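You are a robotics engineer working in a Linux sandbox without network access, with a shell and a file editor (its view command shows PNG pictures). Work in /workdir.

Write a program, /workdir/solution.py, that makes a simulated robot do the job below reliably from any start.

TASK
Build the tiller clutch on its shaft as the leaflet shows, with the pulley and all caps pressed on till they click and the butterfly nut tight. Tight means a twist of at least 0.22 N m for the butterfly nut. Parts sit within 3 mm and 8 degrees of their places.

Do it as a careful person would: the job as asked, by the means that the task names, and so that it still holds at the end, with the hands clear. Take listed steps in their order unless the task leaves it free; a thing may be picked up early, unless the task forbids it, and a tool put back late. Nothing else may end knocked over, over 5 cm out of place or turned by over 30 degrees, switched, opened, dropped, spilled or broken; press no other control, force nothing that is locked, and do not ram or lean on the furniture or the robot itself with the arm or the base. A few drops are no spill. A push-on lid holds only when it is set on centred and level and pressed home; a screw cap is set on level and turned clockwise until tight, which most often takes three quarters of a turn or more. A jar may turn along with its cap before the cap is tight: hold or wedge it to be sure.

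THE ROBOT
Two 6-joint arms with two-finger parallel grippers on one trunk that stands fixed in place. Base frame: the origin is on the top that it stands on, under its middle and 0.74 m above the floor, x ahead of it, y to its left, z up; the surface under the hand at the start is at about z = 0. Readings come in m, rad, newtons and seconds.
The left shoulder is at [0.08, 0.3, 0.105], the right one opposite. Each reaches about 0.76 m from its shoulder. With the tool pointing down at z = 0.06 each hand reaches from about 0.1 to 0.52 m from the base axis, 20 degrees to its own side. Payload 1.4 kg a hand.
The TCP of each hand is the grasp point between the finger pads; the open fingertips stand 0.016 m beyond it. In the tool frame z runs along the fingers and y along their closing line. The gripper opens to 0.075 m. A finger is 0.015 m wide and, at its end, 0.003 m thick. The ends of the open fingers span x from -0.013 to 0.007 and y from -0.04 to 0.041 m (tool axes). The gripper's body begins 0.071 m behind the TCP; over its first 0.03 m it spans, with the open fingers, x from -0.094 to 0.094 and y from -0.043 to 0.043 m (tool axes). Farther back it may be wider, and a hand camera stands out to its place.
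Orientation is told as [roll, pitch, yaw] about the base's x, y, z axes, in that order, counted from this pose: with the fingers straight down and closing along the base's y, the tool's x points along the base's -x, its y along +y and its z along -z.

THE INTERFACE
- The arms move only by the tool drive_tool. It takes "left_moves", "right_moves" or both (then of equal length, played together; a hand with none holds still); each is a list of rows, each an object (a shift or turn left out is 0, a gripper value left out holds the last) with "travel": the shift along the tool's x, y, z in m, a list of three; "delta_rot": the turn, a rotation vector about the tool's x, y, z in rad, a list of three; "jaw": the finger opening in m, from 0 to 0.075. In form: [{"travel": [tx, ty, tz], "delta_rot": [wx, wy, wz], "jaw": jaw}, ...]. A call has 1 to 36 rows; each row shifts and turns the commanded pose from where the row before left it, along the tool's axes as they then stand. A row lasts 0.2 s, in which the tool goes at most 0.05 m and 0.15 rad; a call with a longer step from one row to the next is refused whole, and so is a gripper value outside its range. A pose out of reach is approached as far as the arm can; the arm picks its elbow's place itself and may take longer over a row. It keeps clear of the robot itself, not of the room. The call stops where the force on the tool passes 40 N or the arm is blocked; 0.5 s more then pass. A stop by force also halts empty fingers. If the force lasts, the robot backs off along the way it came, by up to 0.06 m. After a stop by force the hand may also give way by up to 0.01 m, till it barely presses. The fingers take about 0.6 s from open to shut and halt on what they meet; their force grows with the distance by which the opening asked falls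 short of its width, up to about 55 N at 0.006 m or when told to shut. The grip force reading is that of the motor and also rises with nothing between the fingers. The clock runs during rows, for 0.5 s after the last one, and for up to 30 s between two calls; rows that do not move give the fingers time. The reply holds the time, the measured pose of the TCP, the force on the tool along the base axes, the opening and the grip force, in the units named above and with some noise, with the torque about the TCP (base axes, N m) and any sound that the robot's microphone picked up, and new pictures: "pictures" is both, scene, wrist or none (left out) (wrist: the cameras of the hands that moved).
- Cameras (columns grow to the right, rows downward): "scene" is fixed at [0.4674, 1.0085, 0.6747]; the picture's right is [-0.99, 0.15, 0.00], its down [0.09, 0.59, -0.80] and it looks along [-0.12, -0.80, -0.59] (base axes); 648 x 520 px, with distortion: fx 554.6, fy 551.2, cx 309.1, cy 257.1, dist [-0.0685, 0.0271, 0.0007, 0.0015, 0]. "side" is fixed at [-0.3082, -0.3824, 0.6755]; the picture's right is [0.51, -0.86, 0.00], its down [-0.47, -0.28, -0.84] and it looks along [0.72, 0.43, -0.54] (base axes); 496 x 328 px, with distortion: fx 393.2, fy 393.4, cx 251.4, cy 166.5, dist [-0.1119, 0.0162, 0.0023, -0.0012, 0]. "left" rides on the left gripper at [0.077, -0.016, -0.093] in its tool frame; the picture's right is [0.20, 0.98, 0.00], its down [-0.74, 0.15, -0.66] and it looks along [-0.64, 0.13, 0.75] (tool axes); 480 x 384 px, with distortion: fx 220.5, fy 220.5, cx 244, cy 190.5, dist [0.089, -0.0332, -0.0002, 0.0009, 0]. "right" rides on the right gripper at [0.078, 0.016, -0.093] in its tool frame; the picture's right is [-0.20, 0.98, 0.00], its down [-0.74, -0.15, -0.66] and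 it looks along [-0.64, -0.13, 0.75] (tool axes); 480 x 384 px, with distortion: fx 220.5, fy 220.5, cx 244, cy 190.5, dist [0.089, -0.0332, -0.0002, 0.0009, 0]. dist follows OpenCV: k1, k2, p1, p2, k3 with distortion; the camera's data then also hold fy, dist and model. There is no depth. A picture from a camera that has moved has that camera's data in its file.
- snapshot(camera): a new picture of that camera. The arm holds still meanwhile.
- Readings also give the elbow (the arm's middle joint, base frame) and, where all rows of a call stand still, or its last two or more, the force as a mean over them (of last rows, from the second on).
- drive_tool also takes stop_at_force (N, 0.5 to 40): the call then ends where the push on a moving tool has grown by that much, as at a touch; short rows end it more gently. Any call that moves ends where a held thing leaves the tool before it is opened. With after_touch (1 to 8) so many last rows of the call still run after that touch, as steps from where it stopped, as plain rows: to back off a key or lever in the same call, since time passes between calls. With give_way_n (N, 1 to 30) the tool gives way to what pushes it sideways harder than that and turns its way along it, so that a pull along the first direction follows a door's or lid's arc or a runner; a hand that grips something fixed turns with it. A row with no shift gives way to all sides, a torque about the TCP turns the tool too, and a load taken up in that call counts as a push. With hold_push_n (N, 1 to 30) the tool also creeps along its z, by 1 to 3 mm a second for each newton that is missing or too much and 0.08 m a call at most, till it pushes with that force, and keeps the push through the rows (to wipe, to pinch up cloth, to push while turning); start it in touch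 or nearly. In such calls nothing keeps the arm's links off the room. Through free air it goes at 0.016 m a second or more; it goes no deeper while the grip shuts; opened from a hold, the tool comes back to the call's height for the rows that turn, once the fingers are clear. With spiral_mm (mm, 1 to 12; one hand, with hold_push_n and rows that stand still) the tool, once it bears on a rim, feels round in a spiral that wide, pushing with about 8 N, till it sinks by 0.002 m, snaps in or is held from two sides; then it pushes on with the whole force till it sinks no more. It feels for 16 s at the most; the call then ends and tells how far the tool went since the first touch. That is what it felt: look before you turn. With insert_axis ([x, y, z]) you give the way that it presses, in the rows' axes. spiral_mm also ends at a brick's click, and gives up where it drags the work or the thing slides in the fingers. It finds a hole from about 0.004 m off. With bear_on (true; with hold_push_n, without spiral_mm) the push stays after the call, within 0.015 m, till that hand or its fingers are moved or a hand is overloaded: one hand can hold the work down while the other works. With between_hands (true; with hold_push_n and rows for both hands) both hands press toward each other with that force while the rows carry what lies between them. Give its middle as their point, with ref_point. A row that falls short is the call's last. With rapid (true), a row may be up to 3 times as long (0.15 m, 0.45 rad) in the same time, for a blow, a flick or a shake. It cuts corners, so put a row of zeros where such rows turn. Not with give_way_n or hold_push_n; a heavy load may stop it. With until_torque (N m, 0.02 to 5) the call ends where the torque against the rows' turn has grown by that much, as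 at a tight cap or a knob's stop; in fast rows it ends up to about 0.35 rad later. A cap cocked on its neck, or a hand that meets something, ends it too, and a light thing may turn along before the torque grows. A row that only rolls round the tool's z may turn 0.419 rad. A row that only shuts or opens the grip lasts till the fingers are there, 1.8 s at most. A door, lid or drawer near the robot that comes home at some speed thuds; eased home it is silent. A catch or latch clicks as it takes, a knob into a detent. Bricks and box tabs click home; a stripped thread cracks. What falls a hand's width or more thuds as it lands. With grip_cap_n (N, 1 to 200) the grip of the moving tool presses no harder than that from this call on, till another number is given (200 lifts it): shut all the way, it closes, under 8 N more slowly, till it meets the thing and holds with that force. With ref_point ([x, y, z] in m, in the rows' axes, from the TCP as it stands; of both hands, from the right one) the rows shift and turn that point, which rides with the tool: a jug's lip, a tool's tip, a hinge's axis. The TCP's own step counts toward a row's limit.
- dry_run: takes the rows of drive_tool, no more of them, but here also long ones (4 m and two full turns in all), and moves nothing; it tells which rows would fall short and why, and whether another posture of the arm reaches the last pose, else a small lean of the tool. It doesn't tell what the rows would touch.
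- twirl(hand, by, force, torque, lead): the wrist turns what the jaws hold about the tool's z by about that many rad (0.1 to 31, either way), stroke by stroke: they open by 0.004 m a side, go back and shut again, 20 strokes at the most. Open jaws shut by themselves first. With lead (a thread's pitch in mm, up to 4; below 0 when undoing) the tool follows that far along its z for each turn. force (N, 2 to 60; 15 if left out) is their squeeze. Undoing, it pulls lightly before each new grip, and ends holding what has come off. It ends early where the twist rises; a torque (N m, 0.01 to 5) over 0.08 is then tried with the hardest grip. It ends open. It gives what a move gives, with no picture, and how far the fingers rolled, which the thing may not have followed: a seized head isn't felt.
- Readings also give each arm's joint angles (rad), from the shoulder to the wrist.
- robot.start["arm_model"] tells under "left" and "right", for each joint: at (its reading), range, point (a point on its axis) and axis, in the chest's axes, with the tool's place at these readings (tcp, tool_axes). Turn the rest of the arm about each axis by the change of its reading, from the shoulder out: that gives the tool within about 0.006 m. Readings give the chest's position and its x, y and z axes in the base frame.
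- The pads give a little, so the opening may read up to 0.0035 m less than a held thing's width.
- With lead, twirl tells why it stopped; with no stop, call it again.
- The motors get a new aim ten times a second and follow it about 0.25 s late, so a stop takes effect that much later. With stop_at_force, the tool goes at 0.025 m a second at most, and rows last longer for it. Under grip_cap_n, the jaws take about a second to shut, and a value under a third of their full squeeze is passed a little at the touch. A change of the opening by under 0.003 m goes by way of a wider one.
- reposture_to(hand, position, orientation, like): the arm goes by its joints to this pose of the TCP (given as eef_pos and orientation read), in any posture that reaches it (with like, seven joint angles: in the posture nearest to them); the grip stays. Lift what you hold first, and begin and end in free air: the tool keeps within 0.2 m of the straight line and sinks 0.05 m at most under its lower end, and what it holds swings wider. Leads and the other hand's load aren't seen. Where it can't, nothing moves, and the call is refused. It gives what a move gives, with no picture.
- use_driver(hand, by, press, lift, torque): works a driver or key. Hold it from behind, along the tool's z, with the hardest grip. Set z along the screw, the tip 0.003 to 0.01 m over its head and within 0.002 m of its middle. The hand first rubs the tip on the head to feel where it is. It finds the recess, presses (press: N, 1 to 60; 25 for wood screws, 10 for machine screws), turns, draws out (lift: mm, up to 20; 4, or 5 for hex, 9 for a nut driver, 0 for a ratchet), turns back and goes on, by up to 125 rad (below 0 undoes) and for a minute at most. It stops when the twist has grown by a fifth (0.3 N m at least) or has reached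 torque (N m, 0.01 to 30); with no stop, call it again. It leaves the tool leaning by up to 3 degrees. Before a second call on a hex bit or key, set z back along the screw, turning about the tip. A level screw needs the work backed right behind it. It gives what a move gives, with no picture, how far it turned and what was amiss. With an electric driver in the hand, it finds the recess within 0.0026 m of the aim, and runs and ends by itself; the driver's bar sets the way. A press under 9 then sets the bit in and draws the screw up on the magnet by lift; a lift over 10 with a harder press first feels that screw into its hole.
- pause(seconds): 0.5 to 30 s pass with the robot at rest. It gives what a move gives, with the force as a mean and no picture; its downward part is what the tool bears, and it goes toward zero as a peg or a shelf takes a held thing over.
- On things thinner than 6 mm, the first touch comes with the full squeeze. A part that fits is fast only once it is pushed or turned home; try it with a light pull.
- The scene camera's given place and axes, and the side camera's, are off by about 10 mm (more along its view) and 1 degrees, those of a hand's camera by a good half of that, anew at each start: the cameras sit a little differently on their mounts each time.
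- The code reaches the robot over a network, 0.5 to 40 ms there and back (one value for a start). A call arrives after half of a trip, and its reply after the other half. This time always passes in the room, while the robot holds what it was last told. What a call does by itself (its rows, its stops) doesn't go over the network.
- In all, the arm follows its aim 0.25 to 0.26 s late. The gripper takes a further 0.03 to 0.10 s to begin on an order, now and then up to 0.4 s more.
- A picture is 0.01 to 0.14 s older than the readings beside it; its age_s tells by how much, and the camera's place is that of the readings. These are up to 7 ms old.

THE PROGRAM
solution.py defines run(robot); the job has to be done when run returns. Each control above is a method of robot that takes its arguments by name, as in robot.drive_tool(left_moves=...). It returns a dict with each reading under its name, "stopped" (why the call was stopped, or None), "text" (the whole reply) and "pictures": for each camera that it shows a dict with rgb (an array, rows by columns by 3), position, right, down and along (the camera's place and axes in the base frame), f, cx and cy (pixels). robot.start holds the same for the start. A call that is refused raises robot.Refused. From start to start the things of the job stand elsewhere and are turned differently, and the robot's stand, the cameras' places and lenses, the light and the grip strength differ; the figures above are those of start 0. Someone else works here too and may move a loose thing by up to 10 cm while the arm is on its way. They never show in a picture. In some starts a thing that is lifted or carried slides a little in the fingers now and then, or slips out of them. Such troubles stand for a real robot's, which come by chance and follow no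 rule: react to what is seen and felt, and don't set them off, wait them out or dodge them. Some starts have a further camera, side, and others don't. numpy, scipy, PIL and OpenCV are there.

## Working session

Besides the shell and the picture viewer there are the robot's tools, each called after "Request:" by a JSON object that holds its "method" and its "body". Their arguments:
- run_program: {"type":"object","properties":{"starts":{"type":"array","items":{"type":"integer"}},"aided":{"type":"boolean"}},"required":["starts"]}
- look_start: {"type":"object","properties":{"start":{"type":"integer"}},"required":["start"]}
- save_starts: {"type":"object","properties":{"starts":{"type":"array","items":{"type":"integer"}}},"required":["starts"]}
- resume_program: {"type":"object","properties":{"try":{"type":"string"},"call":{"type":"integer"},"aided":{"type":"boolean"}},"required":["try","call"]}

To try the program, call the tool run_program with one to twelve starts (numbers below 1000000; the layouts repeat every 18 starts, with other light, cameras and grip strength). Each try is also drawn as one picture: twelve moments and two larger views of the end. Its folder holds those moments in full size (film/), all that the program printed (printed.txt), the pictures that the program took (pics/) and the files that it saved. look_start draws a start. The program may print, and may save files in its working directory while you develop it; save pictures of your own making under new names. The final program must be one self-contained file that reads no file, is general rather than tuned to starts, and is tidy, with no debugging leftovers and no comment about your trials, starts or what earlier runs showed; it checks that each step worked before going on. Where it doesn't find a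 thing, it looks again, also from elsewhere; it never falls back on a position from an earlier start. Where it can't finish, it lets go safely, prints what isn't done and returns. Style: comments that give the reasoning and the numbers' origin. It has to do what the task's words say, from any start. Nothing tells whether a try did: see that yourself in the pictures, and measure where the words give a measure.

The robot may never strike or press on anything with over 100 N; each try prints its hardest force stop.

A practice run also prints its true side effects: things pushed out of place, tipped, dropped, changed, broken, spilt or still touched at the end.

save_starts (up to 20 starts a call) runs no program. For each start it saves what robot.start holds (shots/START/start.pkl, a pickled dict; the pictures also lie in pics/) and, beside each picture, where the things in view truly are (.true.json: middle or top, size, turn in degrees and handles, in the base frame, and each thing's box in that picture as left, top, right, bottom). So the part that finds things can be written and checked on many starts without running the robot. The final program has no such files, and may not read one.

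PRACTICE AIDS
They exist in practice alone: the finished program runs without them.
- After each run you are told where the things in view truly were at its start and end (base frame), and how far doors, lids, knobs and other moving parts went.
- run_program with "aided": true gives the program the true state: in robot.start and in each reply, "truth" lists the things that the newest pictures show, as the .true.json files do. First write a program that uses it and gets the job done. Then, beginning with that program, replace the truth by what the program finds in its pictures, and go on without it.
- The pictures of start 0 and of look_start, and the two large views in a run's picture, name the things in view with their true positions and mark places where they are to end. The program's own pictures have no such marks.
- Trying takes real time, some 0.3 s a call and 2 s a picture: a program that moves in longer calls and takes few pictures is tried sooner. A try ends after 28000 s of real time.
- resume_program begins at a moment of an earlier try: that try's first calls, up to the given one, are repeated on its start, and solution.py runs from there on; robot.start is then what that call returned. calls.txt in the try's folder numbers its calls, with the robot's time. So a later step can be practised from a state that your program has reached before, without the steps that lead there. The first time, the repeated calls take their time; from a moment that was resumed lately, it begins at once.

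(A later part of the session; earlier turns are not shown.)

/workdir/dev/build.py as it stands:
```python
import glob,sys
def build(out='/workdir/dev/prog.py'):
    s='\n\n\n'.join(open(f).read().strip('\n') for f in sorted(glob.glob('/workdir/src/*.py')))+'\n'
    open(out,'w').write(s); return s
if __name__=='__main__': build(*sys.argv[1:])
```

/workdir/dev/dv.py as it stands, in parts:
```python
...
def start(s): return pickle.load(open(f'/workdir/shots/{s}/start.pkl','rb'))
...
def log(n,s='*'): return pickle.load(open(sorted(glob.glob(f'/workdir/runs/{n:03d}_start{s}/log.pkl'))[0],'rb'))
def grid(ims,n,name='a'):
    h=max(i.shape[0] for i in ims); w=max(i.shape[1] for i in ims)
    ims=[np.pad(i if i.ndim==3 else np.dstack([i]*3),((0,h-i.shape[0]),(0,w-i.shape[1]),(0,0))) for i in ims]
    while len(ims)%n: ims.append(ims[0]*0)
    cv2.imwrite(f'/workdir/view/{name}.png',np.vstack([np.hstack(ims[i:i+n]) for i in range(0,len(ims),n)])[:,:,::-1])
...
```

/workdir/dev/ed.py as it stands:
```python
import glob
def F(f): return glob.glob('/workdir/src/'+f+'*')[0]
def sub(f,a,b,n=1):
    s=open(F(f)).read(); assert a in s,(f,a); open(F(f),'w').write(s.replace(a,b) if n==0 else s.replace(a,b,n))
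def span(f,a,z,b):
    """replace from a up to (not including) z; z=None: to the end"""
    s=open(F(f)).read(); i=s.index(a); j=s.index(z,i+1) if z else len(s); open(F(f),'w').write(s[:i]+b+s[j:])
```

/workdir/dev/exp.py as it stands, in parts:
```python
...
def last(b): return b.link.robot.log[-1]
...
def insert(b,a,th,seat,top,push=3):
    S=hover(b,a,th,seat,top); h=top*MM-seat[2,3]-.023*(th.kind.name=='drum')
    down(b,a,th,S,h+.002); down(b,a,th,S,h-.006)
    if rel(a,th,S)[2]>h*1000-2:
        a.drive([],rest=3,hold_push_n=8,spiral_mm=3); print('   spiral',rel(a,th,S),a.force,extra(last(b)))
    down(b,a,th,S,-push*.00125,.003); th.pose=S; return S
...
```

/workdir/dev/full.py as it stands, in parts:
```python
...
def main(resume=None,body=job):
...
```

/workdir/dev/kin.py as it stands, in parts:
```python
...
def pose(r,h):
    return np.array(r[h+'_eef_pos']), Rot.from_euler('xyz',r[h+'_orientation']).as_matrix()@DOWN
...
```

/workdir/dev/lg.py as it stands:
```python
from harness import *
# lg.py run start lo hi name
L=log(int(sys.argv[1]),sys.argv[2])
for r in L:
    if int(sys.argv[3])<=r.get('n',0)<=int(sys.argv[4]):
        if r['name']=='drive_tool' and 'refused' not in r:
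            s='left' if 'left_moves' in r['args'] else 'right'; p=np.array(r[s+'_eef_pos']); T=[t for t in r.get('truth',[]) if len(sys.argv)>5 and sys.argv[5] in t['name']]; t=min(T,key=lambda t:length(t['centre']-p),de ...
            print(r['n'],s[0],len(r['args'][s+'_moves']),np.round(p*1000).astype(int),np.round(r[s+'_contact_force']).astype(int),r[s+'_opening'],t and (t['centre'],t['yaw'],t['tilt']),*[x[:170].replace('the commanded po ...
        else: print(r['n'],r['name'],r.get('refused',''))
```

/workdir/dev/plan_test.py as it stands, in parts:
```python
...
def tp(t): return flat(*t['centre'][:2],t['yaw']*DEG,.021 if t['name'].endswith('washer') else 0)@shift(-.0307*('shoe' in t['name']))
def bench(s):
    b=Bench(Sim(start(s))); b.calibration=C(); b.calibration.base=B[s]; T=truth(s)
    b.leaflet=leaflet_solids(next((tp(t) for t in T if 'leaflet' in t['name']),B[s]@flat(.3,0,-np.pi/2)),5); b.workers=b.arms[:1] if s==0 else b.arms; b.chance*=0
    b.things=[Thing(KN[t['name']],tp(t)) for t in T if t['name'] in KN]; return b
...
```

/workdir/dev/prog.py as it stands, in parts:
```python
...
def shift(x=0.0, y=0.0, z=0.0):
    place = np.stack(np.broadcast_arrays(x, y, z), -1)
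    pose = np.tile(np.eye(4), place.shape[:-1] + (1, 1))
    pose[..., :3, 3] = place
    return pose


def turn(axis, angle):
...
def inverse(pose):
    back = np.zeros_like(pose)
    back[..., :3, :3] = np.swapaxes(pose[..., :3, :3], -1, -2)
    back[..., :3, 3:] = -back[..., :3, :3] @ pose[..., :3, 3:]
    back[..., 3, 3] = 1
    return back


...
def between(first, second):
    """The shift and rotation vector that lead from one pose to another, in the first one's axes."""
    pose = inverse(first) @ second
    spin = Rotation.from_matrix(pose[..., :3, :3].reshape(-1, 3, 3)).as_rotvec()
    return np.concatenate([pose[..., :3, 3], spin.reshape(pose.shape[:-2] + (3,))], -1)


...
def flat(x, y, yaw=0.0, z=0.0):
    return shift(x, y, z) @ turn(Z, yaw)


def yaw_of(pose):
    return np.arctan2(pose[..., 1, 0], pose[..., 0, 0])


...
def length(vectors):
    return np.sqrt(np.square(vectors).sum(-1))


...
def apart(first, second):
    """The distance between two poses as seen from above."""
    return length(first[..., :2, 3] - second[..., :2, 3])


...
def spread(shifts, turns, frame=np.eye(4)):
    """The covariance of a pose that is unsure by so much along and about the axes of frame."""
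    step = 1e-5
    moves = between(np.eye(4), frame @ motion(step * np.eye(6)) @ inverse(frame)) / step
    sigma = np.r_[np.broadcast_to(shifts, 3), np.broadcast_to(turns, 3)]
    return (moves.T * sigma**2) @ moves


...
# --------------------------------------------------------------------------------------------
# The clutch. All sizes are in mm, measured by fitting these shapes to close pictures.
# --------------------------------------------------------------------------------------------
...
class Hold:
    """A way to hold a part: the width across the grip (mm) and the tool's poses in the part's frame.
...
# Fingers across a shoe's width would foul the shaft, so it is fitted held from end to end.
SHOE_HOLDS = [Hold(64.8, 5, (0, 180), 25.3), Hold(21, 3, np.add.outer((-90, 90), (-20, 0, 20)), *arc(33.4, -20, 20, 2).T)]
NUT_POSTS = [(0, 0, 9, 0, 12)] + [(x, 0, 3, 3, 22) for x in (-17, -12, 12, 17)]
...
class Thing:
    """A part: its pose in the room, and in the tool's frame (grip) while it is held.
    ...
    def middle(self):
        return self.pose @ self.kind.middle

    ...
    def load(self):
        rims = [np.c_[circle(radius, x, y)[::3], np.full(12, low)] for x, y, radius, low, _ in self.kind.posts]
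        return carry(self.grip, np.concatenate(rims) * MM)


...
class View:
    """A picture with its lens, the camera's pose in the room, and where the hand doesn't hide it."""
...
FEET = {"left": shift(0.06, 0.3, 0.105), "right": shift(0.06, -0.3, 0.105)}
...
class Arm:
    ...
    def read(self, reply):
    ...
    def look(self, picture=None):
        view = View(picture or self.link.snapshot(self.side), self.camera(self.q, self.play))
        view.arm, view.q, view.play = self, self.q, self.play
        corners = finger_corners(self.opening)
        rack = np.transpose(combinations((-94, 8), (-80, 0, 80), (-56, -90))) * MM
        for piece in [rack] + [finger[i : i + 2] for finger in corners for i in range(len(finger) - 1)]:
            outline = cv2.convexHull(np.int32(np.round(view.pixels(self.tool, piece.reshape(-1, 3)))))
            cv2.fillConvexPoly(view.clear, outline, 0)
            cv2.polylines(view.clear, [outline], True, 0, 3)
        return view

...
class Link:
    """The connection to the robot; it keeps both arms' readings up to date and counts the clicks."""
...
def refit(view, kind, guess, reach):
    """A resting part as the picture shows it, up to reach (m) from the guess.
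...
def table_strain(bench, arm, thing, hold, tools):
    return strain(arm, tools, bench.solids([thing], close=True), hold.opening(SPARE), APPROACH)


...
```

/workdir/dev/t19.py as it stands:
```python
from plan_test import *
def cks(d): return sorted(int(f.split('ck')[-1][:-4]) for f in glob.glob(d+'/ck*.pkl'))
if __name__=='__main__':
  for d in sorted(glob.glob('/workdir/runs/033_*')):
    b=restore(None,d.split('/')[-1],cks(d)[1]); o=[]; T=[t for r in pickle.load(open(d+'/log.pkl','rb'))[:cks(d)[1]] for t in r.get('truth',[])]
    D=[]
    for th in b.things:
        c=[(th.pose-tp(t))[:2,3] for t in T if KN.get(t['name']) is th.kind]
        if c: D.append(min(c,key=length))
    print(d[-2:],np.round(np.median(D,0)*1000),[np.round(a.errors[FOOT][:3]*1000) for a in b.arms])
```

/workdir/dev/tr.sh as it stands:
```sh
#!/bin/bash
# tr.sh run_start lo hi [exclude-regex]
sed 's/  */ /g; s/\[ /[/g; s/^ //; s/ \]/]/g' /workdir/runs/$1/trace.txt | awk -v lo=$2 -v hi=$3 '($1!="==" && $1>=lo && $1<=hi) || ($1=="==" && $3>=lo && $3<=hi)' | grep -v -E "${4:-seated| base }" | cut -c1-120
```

```bash
cd /workdir/dev && cat > t47.py <<'E'
from plan_test import *
for s in range(18):
    b=bench(s)
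    for t in b.things:
        for sd,f in FEET.items():
            if apart(t.middle,f)<.16:
                p=(t.middle-f)[:2,3]; o=[]
                for a in b.arms:
                    for h in t.kind.holds:
                        G=(turn(Z,t.kind.alike)[:,None]@h.grasps).reshape(-1,4,4); c=table_strain(b,a,t,h,t.pose@G); o.append(f'{a.side[0]}{c.min():.1f}/{np.isfinite(c).sum()}')
                print(s,t.kind.name,sd,(p*1000).round(),round(yaw_of(t.pose)/DEG),*o)
E
python3 t47.py; cat > ../solution.py <<'E'
import sys; sys.path.insert(0,'/workdir/dev'); import full; run=full.main(('033_start66',408))
E
python3 - <<'E'
import cv2
a=cv2.imread('/workdir/shots/4/pics/000_scene.png'); b=cv2.imread('/workdir/shots/904/pics/000_side.png'); import numpy as np
cv2.imwrite('/workdir/view/a.png',np.hstack([a,cv2.resize(b,None,fx=520/328,fy=520/328)]))
E
```

```text
3 butterfly nut right [109. -54.] 168 linf/0 linf/0 rinf/0 r2.8/2
4 shoe left [89. -9.] 177 linf/0 linf/0 rinf/0 rinf/0
4 thread cap right [156. -24.] -164 l2.6/4 r1.0/265
9 shoe right [ 70. 129.] -156 l1.4/8 l1.9/4 r1.0/10 r1.6/9
10 bearing sleeve right [104.  44.] 19 l2.1/11 r1.1/68
11 shoe left [131. -84.] -21 l1.1/6 l1.0/72 rinf/0 r1.4/16
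17 pin cap left [110.  -4.] 83 l2.0/16 rinf/0
```

View /workdir/view/a.png

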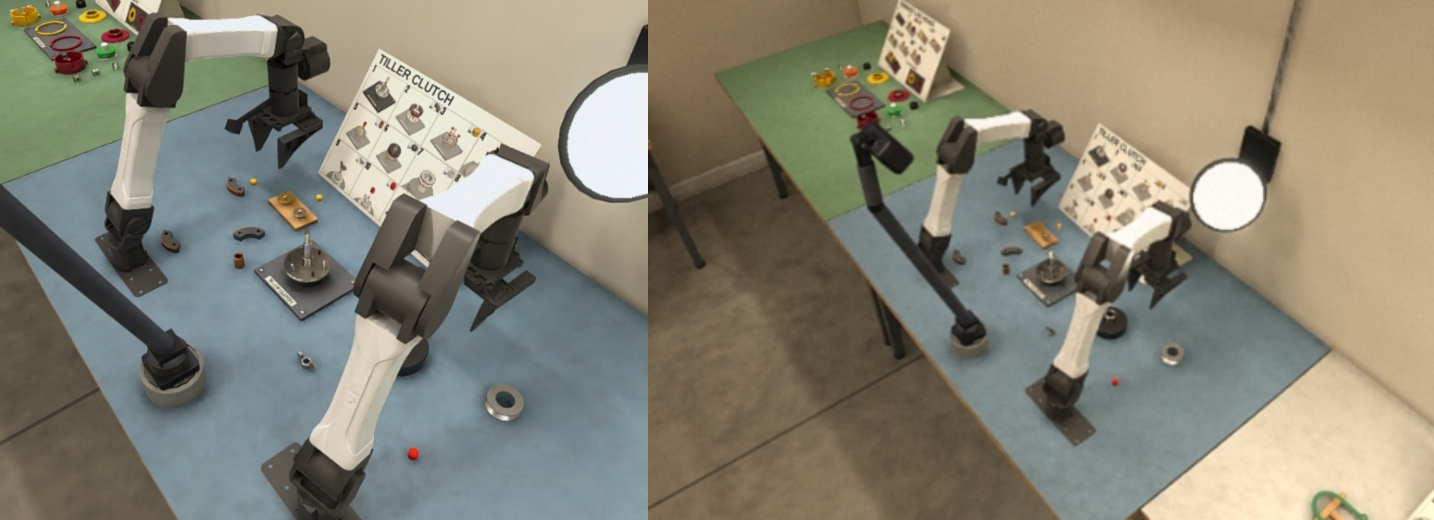

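Request:
{"method": "resume_program", "body": {"try": "033_start66", "call": 408, "aided": true}}

```text
start 66: the program ran to its end; ended at 1077 s after 125 calls; force stops 1, the hardest at 40 N; side effects: none; picture: runs/040_start66/film.png
truly, at the start (base frame, m): clutch shoe middle [0.428, -0.103, 0.007], turned 24.0 degrees; clutch shoe middle [0.274, -0.03, 0.007], turned -119.0 degrees; clutch shoe middle [0.078, 0.09, 0.007], turned 76.0 degrees; thrust washer middle [0.234, 0.184, 0.023], turned 12.0 degrees; bearing sleeve middle [0.475, 0.139, 0.014], turned -176.0 degrees; clutch drum middle [0.567, 0.158, 0.025], turned 107.0 degrees; top washer middle [0.289, 0.196, 0.023], turned 12.0 degrees; pin cap middle [0.462, 0.198, 0.005], turned -16.0 degrees; pin cap middle [0.341, -0.057, 0.005], turned 52.0 degrees; pin cap middle [0.016, -0.078, 0.005], turned -130.0 degrees; belt pulley middle [0.683, 0.231, 0.009], turned -111.0 degrees; butterfly nut middle [0.497, -0.067, 0.011], turned 121.0 degrees; thread cap middle [0.741, 0.003, 0.007], turned -30.0 degrees; clutch leaflet middle [0.378, 0.375, 0.133], turned -2.0 degrees; washer peg board middle [0.262, 0.19, 0.014], turned 12.0 degrees
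truly, at the end (base frame, m): clutch shoe middle [0.412, 0.082, 0.052], turned 65.0 degrees; clutch shoe middle [0.417, 0.031, 0.052], turned -55.0 degrees; clutch shoe middle [0.371, 0.052, 0.052], turned -176.0 degrees; thrust washer middle [0.4, 0.055, 0.067], turned -14.0 degrees; bearing sleeve middle [0.4, 0.055, 0.083], turned -112.0 degrees; clutch drum middle [0.4, 0.055, 0.071], turned 87.0 degrees; top washer middle [0.4, 0.055, 0.098], turned 7.0 degrees; pin cap middle [0.371, 0.072, 0.063], turned 121.0 degrees; belt pulley middle [0.4, 0.055, 0.081], turned -143.0 degrees; butterfly nut middle [0.4, 0.055, 0.11], turned 42.0 degrees; thread cap middle [0.725, 0.004, 0.007], turned -66.0 degrees; washer peg board middle [0.261, 0.19, 0.014], turned 12.0 degrees; clutch leaflet middle [0.378, 0.375, 0.133], turned -2.0 degrees
411 the thread cap lies differently than it seemed
416 the thread cap doesn't show where it was
464 the thread cap is no longer there
483 the thread cap is no longer there
488 the thread cap lies differently than it seemed
505 the thread cap is no longer there
510 the thread cap is no longer there
532 the thread cap is no longer there
533 GAVE UP the thread cap didn't go on in 12 attempts
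```

```bash
cd /workdir/dev && bash tr.sh 040_start66 400 540 | cut -c1-100 | grep -v search; python3 lg.py 40 66 400 540 'thread cap' | grep -i -E "stop|force|reach|refus|heard" | cut -c1-330; cat nv.py
```

```text
== ck 408 thread cap 781
408 plan thread cap left 18.2 1.1 [0.73 -0.] 
411 confirm [0. 0. 0. 0. 0. -0.5] 1.1 T[741 3 7] y-30 t0
411 ! the thread cap lies differently than it seemed
412 plan thread cap right 19.1 1.1 [0.74 0.] 
416 confirm [15.2 -0.3 0. 0. 0. -1.5] 0.37 T[741 3 7] y-30 t0
416 ! the thread cap doesn't show where it was
447 plan thread cap left 19.5 1.1 [0.74 0.] 
450 confirm [0.1 0. 0. 0. 0. 0.1] 1.11 T[741 3 7] y-30 t0
457 pinched [3.5 5.2 3.] 0.0 [-1.35 0.63 3.3] T[735 -11 7] y-21 t0
458 pulled [2.1 3. 5.4] 0.0 [2.3 -1.1 0.5] T[735 -11 7] y-21 t0
461 plan thread cap left 6.4 0.8 [0.65 0.04] 
464 ! the thread cap is no longer there
465 plan thread cap right 19.5 1.1 [0.73 -0.01] 
469 confirm [3.4 -1.2 0. 0. 0. -0.9] 1.03 T[735 -11 7] y-21 t0
476 pinched [0.4 1.7 1.4] 0.0 [-2.45 -0.84 4.06] T[731 -1 7] y-22 t0
477 pulled [-1.4 -0.5 4.8] 0.0 [2.7 0.8 0.2] T[731 -1 7] y-22 t0
480 plan thread cap right 6.1 0.7 [0.65 -0.05] 
483 ! the thread cap is no longer there
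484 plan thread cap left 21.8 1.2 [0.76 0.01] 
488 confirm [-23.1 -11.7 0. 0. 0. 8.1] 0.95 T[731 -1 7] y-22 t0
488 ! the thread cap lies differently than it seemed
489 plan thread cap right 21.5 1.1 [0.73 -0.] 
493 confirm [0.7 0.2 0. 0. 0. 1.6] 1.03 T[731 -1 7] y-22 t0
498 pinched [-3.2 0.4 1.9] 0.0 [-2.42 -1.14 2.93] T[728 3 7] y-27 t1
499 pulled [-0.5 -1.2 3.8] 0.0 [3.3 1.6 0.5] T[723 22 7] y-39 t0
502 plan thread cap right 7.6 0.8 [0.64 -0.04] 
505 ! the thread cap is no longer there
506 plan thread cap left 20.4 1.0 [0.73 0.03] 
510 ! the thread cap is no longer there
516 plan thread cap left 21.1 1.0 [0.72 0.02] 
520 confirm [-0. -0. 0. 0. 0. 0.3] 1.09 T[723 22 7] y-39 t0
525 pinched [0.3 -1.5 3.3] 0.0 [-1.27 0.19 3.48] T[725 4 7] y-66 t0
526 pulled [3.5 2.5 4.1] 0.0 [2.9 -1.3 0.4] T[725 4 7] y-66 t0
529 plan thread cap left 8.6 0.7 [0.63 0.06] 
532 ! the thread cap is no longer there
533 ! GAVE UP the thread cap didn't go on in 12 attempts
476 r 3 [734 -15  26] [0 0 0] 0.0 ([0.731, -0.001, 0.007], -22.0, 0) stopped in row 1 (right hand): the force on the tool passed its limit at 40 N (the readings are from after the stop); 
525 l 3 [716  19  35] [1 0 0] 0.0 ([0.725, 0.004, 0.007], -66.0, 0) stopped in row 3 (left hand): the held thing left the tool; 
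from dv import *
# usage: nv.py run_start tag lo hi
N=[]
for d in sys.argv[1].split(','):
    for f in sorted(glob.glob(f'/workdir/runs/{d}/notes.pkl')): N+=pickle.load(open(f,'rb'))
tag=sys.argv[2] if len(sys.argv)>2 else 'all'; lo,hi=(int(sys.argv[3]),int(sys.argv[4])) if len(sys.argv)>4 else (0,1e9)
ims=[n[6] for n in N if (tag=='all' or n[1] in tag) and lo<=n[0]<=hi]; grid(ims[:60],min(10,len(ims)))
```

```bash
cd /workdir/dev && cat > pv.py <<'E'
from dv import *
# pv.py run start n...   show snapshots by call number
L={r.get('n'):r for r in log(int(sys.argv[1]),sys.argv[2])}; ims=[]
for n in map(int,sys.argv[3:]):
    while L[n]['name']!='snapshot': n+=1
    c=L[n]['args']['camera']; im=np.ascontiguousarray(np.uint8(L[n]['pictures'][c]['rgb'])[::-1,::-1] if c in FEET else L[n]['pictures'][c]['rgb']); cv2.putText(im,f'{n} {c}',(4,16),0,.5,(255,255,0)); ims.append(im)
grid(ims,min(3,len(ims)))
E
python3 pv.py 40 66 416 450 469 418 421 424
```

```text
(no output)
```

View /workdir/view/a.png

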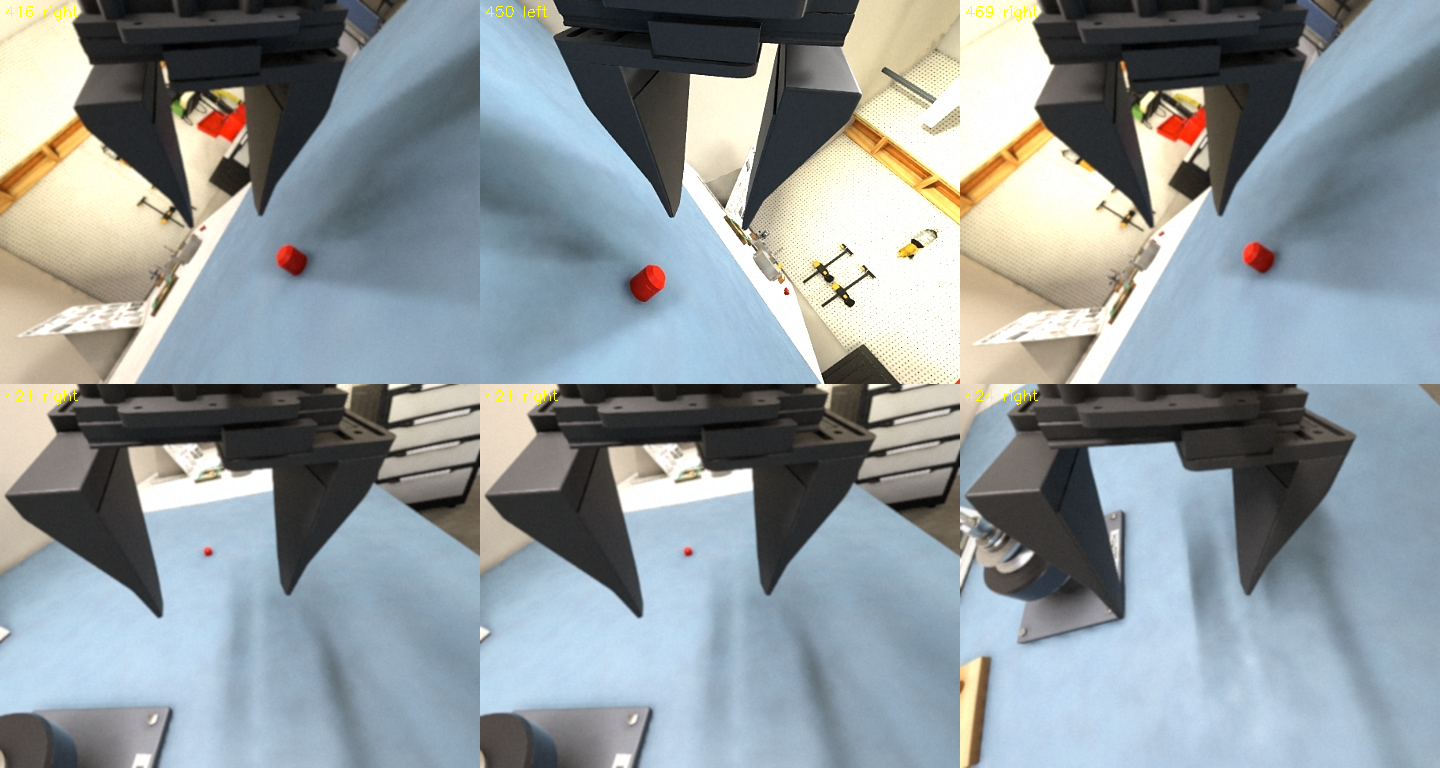

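```bash
cd /workdir/dev && cat > t48.py <<'E'
from t19 import *
N=[n for n in pickle.load(open('/workdir/runs/040_start66/notes.pkl','rb')) if n[1]=='confirm']; L={r.get('n'):r for r in log(40,66)}
for x in N:
    v=View(L[x[0]]['pictures'][x[9]],x[7]); t=[t for t in L[x[0]]['truth'] if t['name']=='thread cap'][0]; P=shift(-.003)@tp(t); P=shift(*P[:3,3])
    g=refit(v,THREAD_CAP,P,.04); f=v.fit(THREAD_CAP.shape,g.pose,spread([.02,.02,.006],[.004,.004,.1]),(3,2,2,2))
    print(x[0],x[9],'eye z',round(v.pose[2,3]*1000),'prior',((x[3]-P)[:2,3]*1000).round(1),'flat',((g.pose-P)[:2,3]*1000).round(1),round(g.merit,2),'free',((f.pose-P)[:3,3]*1000).round(1),round(f.score,2))
for s in (1,8,12,15):
    b=bench(s); print(s,[(t.kind.name,t.middle[:2,3],[round(float(apart(t.middle,f)),3) for f in FEET.values()]) for t in b.things if min(apart(t.middle,f) for f in FEET.values())>.6])
E
python3 t48.py
```

```text
411 left eye z 76 prior [ 2.5 -0.1] flat [ 2.5 -0.1] 1.1 free [ 2.6 -0.  -0.5] 0.95
416 right eye z 81 prior [ 2.5 -0.1] flat [14.8  0.2] 0.81 free [11.9  1.1  4.9] 0.37
450 left eye z 73 prior [ 2.7 -0.7] flat [ 2.7 -0.7] 1.11 free [ 2.9 -0.7 -0.9] 0.96
469 right eye z 77 prior [ 2.2 -0.3] flat [ 5.5 -1.4] 1.03 free [ 4.8 -1.1  2.4] 0.9
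488 left eye z 75 prior [27.2 11.2] flat [ 4.  -0.5] 1.08 free [ 3.9 -0.5  1.2] 0.91
493 right eye z 64 prior [ 3.9 -0.5] flat [ 4.8 -0.4] 1.02 free [ 3.9 -0.2  2.5] 0.89
520 left eye z 85 prior [2.3 0.1] flat [2.3 0.1] 1.09 free [ 2.4  0.1 -0.4] 0.94
1 [('bearing sleeve', array([0.74, 0.02]), [0.738, 0.753])]
8 [('drum', array([0.66, 0.16]), [0.621, 0.757]), ('pulley', array([0.69, 0.03]), [0.69, 0.716])]
12 [('pulley', array([0.68, 0.23]), [0.627, 0.819]), ('thread cap', array([0.74, 0.  ]), [0.743, 0.745])]
15 [('pulley', array([ 0.7 , -0.19]), [0.804, 0.646]), ('thread cap', array([ 0.78, -0.04]), [0.798, 0.764])]
```

```bash
cd /workdir/dev && python3 lg.py 40 66 412 419; cat > t49.py <<'E'
from t19 import *
L={r.get('n'):r for r in log(40,66)}
print([k for k in L[416]], L[416]['pictures']['right']['age_s'])
R=[]
for d in sorted(glob.glob('/workdir/runs/033_*'))[:8]+['/workdir/runs/040_start66']:
    L=pickle.load(open(d+'/log.pkl','rb')); last={}; 
    for r in L:
        for s in FEET:
            if s+'_eef_pos' in r:
                p=np.array(r[s+'_eef_pos'])
                if r['name']=='snapshot' and r['args']['camera']==s: R.append((length(p-last[s])*1000,r['n'],int(d[-2:])))
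                last[s]=p
R=np.array(R); print(len(R),np.percentile(R[:,0],[50,90,99,100]) if len(R) else '')
N=[n for n in pickle.load(open('/workdir/runs/040_start66/notes.pkl','rb')) if n[0]==416][0]; L={r.get('n'):r for r in log(40,66)}
v=View(L[416]['pictures']['right'],N[7]); P=shift(.738,.003)
for z in range(0,25,4):
    g=refit(v,THREAD_CAP,shift(z=z*MM)@P,.05); print(z,((g.pose-P)[:3,3]*1000).round(1),round(g.merit,2))
E
python3 t49.py
```

```text
412 l 4 [724   3  84] [2 0 1] 0.0389 None
413 l 19 [245 296 312] [ 0 -1  1] 0.0389 None
414 r 3 [ 211 -404  309] [ 0 -1  1] 0.0395 None
415 r 24 [734   2  81] [-4 -2  0] 0.0395 None
416 snapshot 
417 r 3 [732   1  60] [3 1 0] 0.0395 None
418 r 1 [732  -1  60] [-2 -1  0] 0.0395 None
419 r 13 [490 -84 126] [-4 -2 -2] 0.0395 None
['stopped', 'text', 'taken', 'truth', 'pictures', 'name', 'args', 'tag', 'n'] 0.021
0 
0 [14.8  0.2  0. ] 0.81
4 [12.3  1.   4. ] 0.98
8 [10.4  1.6  8. ] 1.03
12 [ 9.4  1.9 12. ] 1.02
16 [ 7.2  2.5 16. ] 0.91
20 [-8.2  8.1 20. ] 0.42
24 [-22.7  11.4  24. ] 0.32
```

```bash
cd /workdir/dev && cat > t49.py <<'E'
from t19 import *
R=[]
for d in sorted(glob.glob('/workdir/runs/033_*'))[:8]+['/workdir/runs/040_start66']:
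    L=pickle.load(open(d+'/log.pkl','rb')); lk=Link(Sim(start(0) if 'left' not in L[0].get('pictures',{}) else L[0]))
    for r in L:
        for a in lk.arms:
            if a.side+'_eef_pos' in r: a.read(r)
            if r['name']=='snapshot' and r['args']['camera']==a.side:
                P=r['pictures'][a.side]; m=between(a.told,View(P).pose@inverse(a.mount))*K6; R.append((length(m[:3]),length(m[3:]),r['n'],int(d[-2:]),a.q[2]))
R=np.array(R); print(len(R),np.percentile(R[:,:2],[10,50,75,90,99,100],axis=0).T); print(R[np.argsort(-R[:,0])[:12]]); print({k:v for k,v in P.items() if k!='rgb'})
E
python3 t49.py
```

```text
Traceback (most recent call last):
  File "/workdir/dev/t49.py", line 4, in <module>
    L=pickle.load(open(d+'/log.pkl','rb')); lk=Link(Sim(start(0) if 'left' not in L[0].get('pictures',{}) else L[0]))
                                               ~~~~^^^^^^^^^^^^^^^^^^^^^^^^^^^^^^^^^^^^^^^^^^^^^^^^^^^^^^^^^^^^^^^^^^
  File "/workdir/dev/prog.py", line 882, in __init__
    self.arms = [Arm(side, self) for side in FEET]
                 ~~~^^^^^^^^^^^^
  File "/workdir/dev/prog.py", line 708, in __init__
    self.mount = inverse(self.told) @ View(link.robot.start["pictures"][side]).pose
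                                           ~~~~~~~~~~~~~~~~~~~~~~~~~~~~^^^^^^
KeyError: 'right'
```

```bash
cd /workdir/dev && sed -i "s/start(0) if 'left' not in L\[0\].get('pictures',{}) else L\[0\]/log(33,d[-2:])[0]/" t49.py && python3 t49.py
```

```text
649 [[0.32 0.65 1.03 1.38 1.98 2.25]
 [0.05 0.11 0.14 0.17 0.24 0.3 ]]
[[  2.25   0.15  21.    60.     1.14]
 [  2.21   0.13  41.    54.     1.78]
 [  2.09   0.15  27.    58.     2.44]
 [  2.05   0.14  43.    54.     1.79]
 [  2.03   0.12  29.    63.     2.38]
 [  2.01   0.23  39.    54.     1.92]
 [  1.99   0.3  233.    54.     2.07]
 [  1.97   0.24   6.    54.     1.57]
 [  1.96   0.21  46.    54.     1.03]
 [  1.91   0.2  220.    54.     1.26]
 [  1.91   0.22  29.    54.     0.63]
 [  1.87   0.18  33.    63.     2.12]]
{'position': array([0.51, 0.1 , 0.09]), 'right': array([ 0.35,  0.93, -0.14]), 'down': array([0.13, 0.1 , 0.99]), 'along': array([ 0.93, -0.36, -0.09]), 'f': 220.5, 'cx': 244.0, 'cy': 190.5, 'fy': 220.5, 'dist': array([ 0.09, -0.03, -0.  ,  0.  ,  0.  ]), 'model': 'radial', 'age_s': 0.035}
```

```bash
cd /workdir && for r in 034_start0 035_start54 036_start54 037_start54 038_start54; do echo == $r; ls runs/$r | tr '\n' ' '; head -c 1500 runs/$r/printed.txt; done; ls -t dev/*.py | head -24 | tr '\n' ' '
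```

```text
== 034_start0
calls.txt film film.png log.pkl pics printed.txt probe.pkl solution.py 0.09 -0.92 -0.55 0.018 30 left hand would fall short: row 22, 23, 24, 25, 26, 27, 28, 29, 30 (row 22: the arm would meet the robot's body; short by 0.007 m and 0.0 rad; no clear posture reaches the last pose from here)
0.53 1.65 0.13 0.018 30 left hand would fall short: row 19, 20, 21, 22, 23, 24, 25, 26, 27, 28, 29, 30 (row 19: the arm would meet the robot's body; short by 0.007 m and 0.0 rad; no clear posture reaches the last pose from here)
0.32 0.17 0.52 0.03 28 left hand would fall short: row 11, 12, 13, 14, 15, 16, 17, 18, 19, 20, 21, 22, 23, 24, 25, 26, 27, 28 (row 11: the arm would meet the robot's body; short by 0.006 m and 0.0 rad; no clear posture reaches the last pose from here)
-1.49 1.43 -0.56 0.12 17 left hand would fall short: row 1 (row 1: joint 4 at its end (1 is at the shoulder); short by 0.293 m and 0.436 rad; another posture of the arm reaches the last pose)
{'drive_tool': (1, 2), 'dry_run': (611, 233)} cpu 2
== 035_start54
calls.txt film film.png log.pkl notes.pkl pics printed.txt solution.py trace.txt 41 GAVE UP the right arm didn't get through (out of reach)
== 036_start54
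calls.txt film film.png log.pkl notes.pkl pics printed.txt solution.py trace.txt 39 GAVE UP the right arm finds no clear way
== 037_start54
calls.txt ck20.pkl film film.png log.pkl notes.pkl pics printed.txt solution.py trace.txt -0.33 0.52 the left arm can't reach there
-0.33 0.47 False [ 176.97 -331.51  474.65] [ 31.63  -1.51 109.53] 0.06
-0.33 0.43 False [ 231.52 -331.99  434.91] [22.15 -1.99 42.71] 0.02
-0.33 0.39 True [ 242.59 -337.33  406.17] [ 1.97 -7.33 19.44] 0.24
-0.33 0.35 True [ 206.43 -334.23  353.26] [-61.72  -4.23  26.53] 0.44
-0.33 0.32 True [ 208.41 -330.64  318.68] [-91.32  -0.64   8.55] 0.4
-0.33 0.29 True [ 228.32 -332.1   291.75] [-105.76   -2.1   -21.68] 0.26
-0.28 0.33 True [ 225.93 -282.61  333.9 ] [-69.66  47.39   0.22] 0.27
-0.28 0.4 True [ 190.85 -280.72  397.61] [-29.88  49.28  61.1 ] 0.64
-0.28 0.47 False [ 186.98 -282.49  472.04] [34.02 47.51 99.47] 0.07
-0.24 0.33 False [ 270.2  -240.26  333.78] [-48.99  89.74 -38.92] 0.01
-0.24 0.4 False [ 267.23 -242.75  408.32] [15.43 87.25 -1.31] 0.02
-0.24 0.47 False [ 193.94 -241.85  474.08] [39.09 88.15 94.28] 0.03
-0.2 0.33 False [ 269.93 -201.94  332.24] [-50.47 128.06 -39.41] 0.02
-0.2 0.4 False [ 266.14 -201.68  407.29] [ 14.02 128.32  -0.83] 0.02
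-0.2 0.47 False [ 206.4  -198.69  471.48] [ 42.65 131.31  82.06] 0.11
-0.38 0.33 True [ 258.23 -387.68  344.7 ] [-44.96 -57.68 -23.23] 0.05
-0.38 0.4 False [ 248.02 -380.23  402.13] [  0.95 -50.23  12.75] 0.06
-0.38 0.47 False [ 139.7  -381.34  472.97] [ 12.64 -51.34 141.65] 0.02
== 038_start54
calls.txt film film.png log.pkl pics printed.txt solution.py 1 [ 0.13 -0.77  1.45  1.52 -0.26  0.32] [-0.5 -0.8  0.6] [0.   0.04 0.05] 80 None
1 [ 0.17 -0.75  1.44  1.5  -0.23  0.35] [-0.4 -1.1 -1.1] [0.   0.03 0.02] 73 None
2 [ 0.13 -0.71  1.43  1.49 -0.29  0.31] [ 0.   0.8 -1.1] [ 0.01  0.02 -0.04] 64 None
2 [ 0.13 -0.67  1.41  1.48 -0.33  0.29] [-0.1  0.9 -0.4] [ 0.01  0.02 -0.04] 55 None
3 [ 0.16 -0.62  1.4   1.45 -0.34  0.29] [-0.6  0.1 -0.6] [-0.01  0.03 -0.02] 44 None
3 [ 0.18 -0.55  1.36  1.43 -0.38  0.26] [ 0.1  1.3 -0.8] [ 0.    0.02 -0.06] 39 None
4 [ 0.21 -0.5   1.35  1.4  -0.4   0.25] [-0.3  0.4 -1.4] [-0.04  0.   -0.01] 36 None
4 [ 0.24 -0.45  1.33  1.37 -0.42  0.24] [-0.7 -0.9 -0.2] [-0.01  0.02 -0.03] 36 None
5 [ 0.28 -0.4   1.31  1.34 -0.44  0.23] [ 0.1 -1.  -0.8] [-0.01  0.05 -0.01] 36 None
5 [ 0.31 -0.34  1.29  1.31 -0.47  0.22] [-1.  -0.1 -2. ] [ 0.    0.02 -0.04] 35 None
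6 [ 0.36 -0.3   1.28  1.28 -0.48  0.22] [ 0.3  0.4 -1. ] [0.03 0.03 0.  ] 38 None
6 [ 0.38 -0.24  1.23  1.27 -0.5   0.21] [-2.3 -0.8 -2.8] [ 0.03 -0.16 -0.19] 40 None
7 [ 0.43 -0.2   1.21  1.23 -0.52  0.2 ] [-2.7 -0.8  0.2] [-0.07 -0.13 -0.18] 47 None
7 [ 0.46 -0.14  1.2   1.2  -0.55  0.19] [-0.9 -0.5  0. ] [-0.01  0.03 -0.02] 48 None
8 [ 0.5  -0.08  1.19  1.17 -0.56  0.18] [-1.2  0.2 -1.3] [ 0.01  0.02 -0.02] 47 None
8 [ 0.53 -0.03  1.17  1.14 -0.57  0.17] [-1.6 -0.7 -1.9] [ 0.    0.01 -0.02] 53 None
9 [ 0.55 -0.01  1.17  1.14 -0.57  0.19] [-0.5 -1.2 -1.7] [ 0.03 -0.01  0.04] 54 None
9 [ 0.56  0.02  1.17  1.14 -0.55  0.2 ] [-0.2 -0.1  0.2] [0.03 0dev/prog.py dev/t49.py dev/t48.py dev/pv.py dev/t47.py dev/harness.py dev/plan_test.py dev/e2.py dev/t46.py dev/t45.py dev/e1.py dev/t44.py dev/t43.py dev/t42.py dev/t41.py dev/t40.py dev/t35.py dev/t34.py dev/t33.py dev/slips.py dev/t32.py dev/t31.py dev/t30.py dev/t29.py 
```

```bash
cd /workdir/dev && python3 - <<'E'
from ed import *
sub('27','Hold(21, 3, np.add.outer((-90, 90), (-20, 0, 20)), *arc(33.4, -20, 20, 2).T)','Hold(19.7, 3, np.add.outer((-90, 90), range(-42, 43, 14)), *arc(33, -42, 42, 6).T)')
E
cat > t50.py <<'E'
from plan_test import *
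b=bench(4); b.things=[]; 
for k in map(kind_named,sys.argv[1:]):
    print(k.name)
    for r in (80,90,100,115,130):
        o=''
        for ang in (-40,-20,0,20,40):
            p=FEET['left'][:2,3]+r*MM*np.array([np.cos(ang*DEG),np.sin(ang*DEG)])
            for yaw in np.arange(0,360/len(k.alike),45):
                t=Thing(k,flat(*p,yaw*DEG)@shift(-k.middle[0,3])); ch='.'
                for a in b.arms:
                    for h in k.holds:
                        if ch=='.' and np.isfinite(table_strain(b,a,t,h,t.pose@turn(Z,k.alike)[:,None]@h.grasps).min()): ch=a.side[0]
                o+=ch
            o+=' '
        print(r,o,flush=True)
E
python3 t50.py shoe 'butterfly nut' > o1.txt & sleep 2; python3 t50.py 'pin cap' 'bearing sleeve' drum pulley > o2.txt; wait; cat o1.txt o2.txt; cat ../runs/034_start0/solution.py
```

```text
shoe
80 ..r..ll. ..r..ll. .l....ll ......ll ..l..... 
90 .rrl.lll llrl.lll ll.ll.ll lll.l.ll .ll...ll 
100 llllllll llllllll llllllll llllllll lllll.ll 
115 llllllll llllllll llllllll llllllll llllllll 
130 llllllll llllllll llllllll llllllll llllllll 
butterfly nut
80 .... .... .... .... .... 
90 l..r ll.. .l.. .ll. .... 
100 lllr lll. llll .lll .lll 
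115 llll llll llll llll llll 
130 llll llll llll llll llll 
pin cap
80 . . . . . 
90 l l l l . 
100 l l l l l 
115 l l l l l 
130 l l l l l 
bearing sleeve
80 . . . . . 
90 l l l l . 
100 l l l l l 
115 l l l l l 
130 l l l l l 
drum
80 . . . . . 
90 l l l l . 
100 l l l l l 
115 l l l l l 
130 l l l l l 
pulley
80 . . . . . 
90 l l l l . 
100 l l l l . 
115 l l l l l 
130 l l l l l 
import sys; sys.path.insert(0,'/workdir/dev')
from probe import run
```

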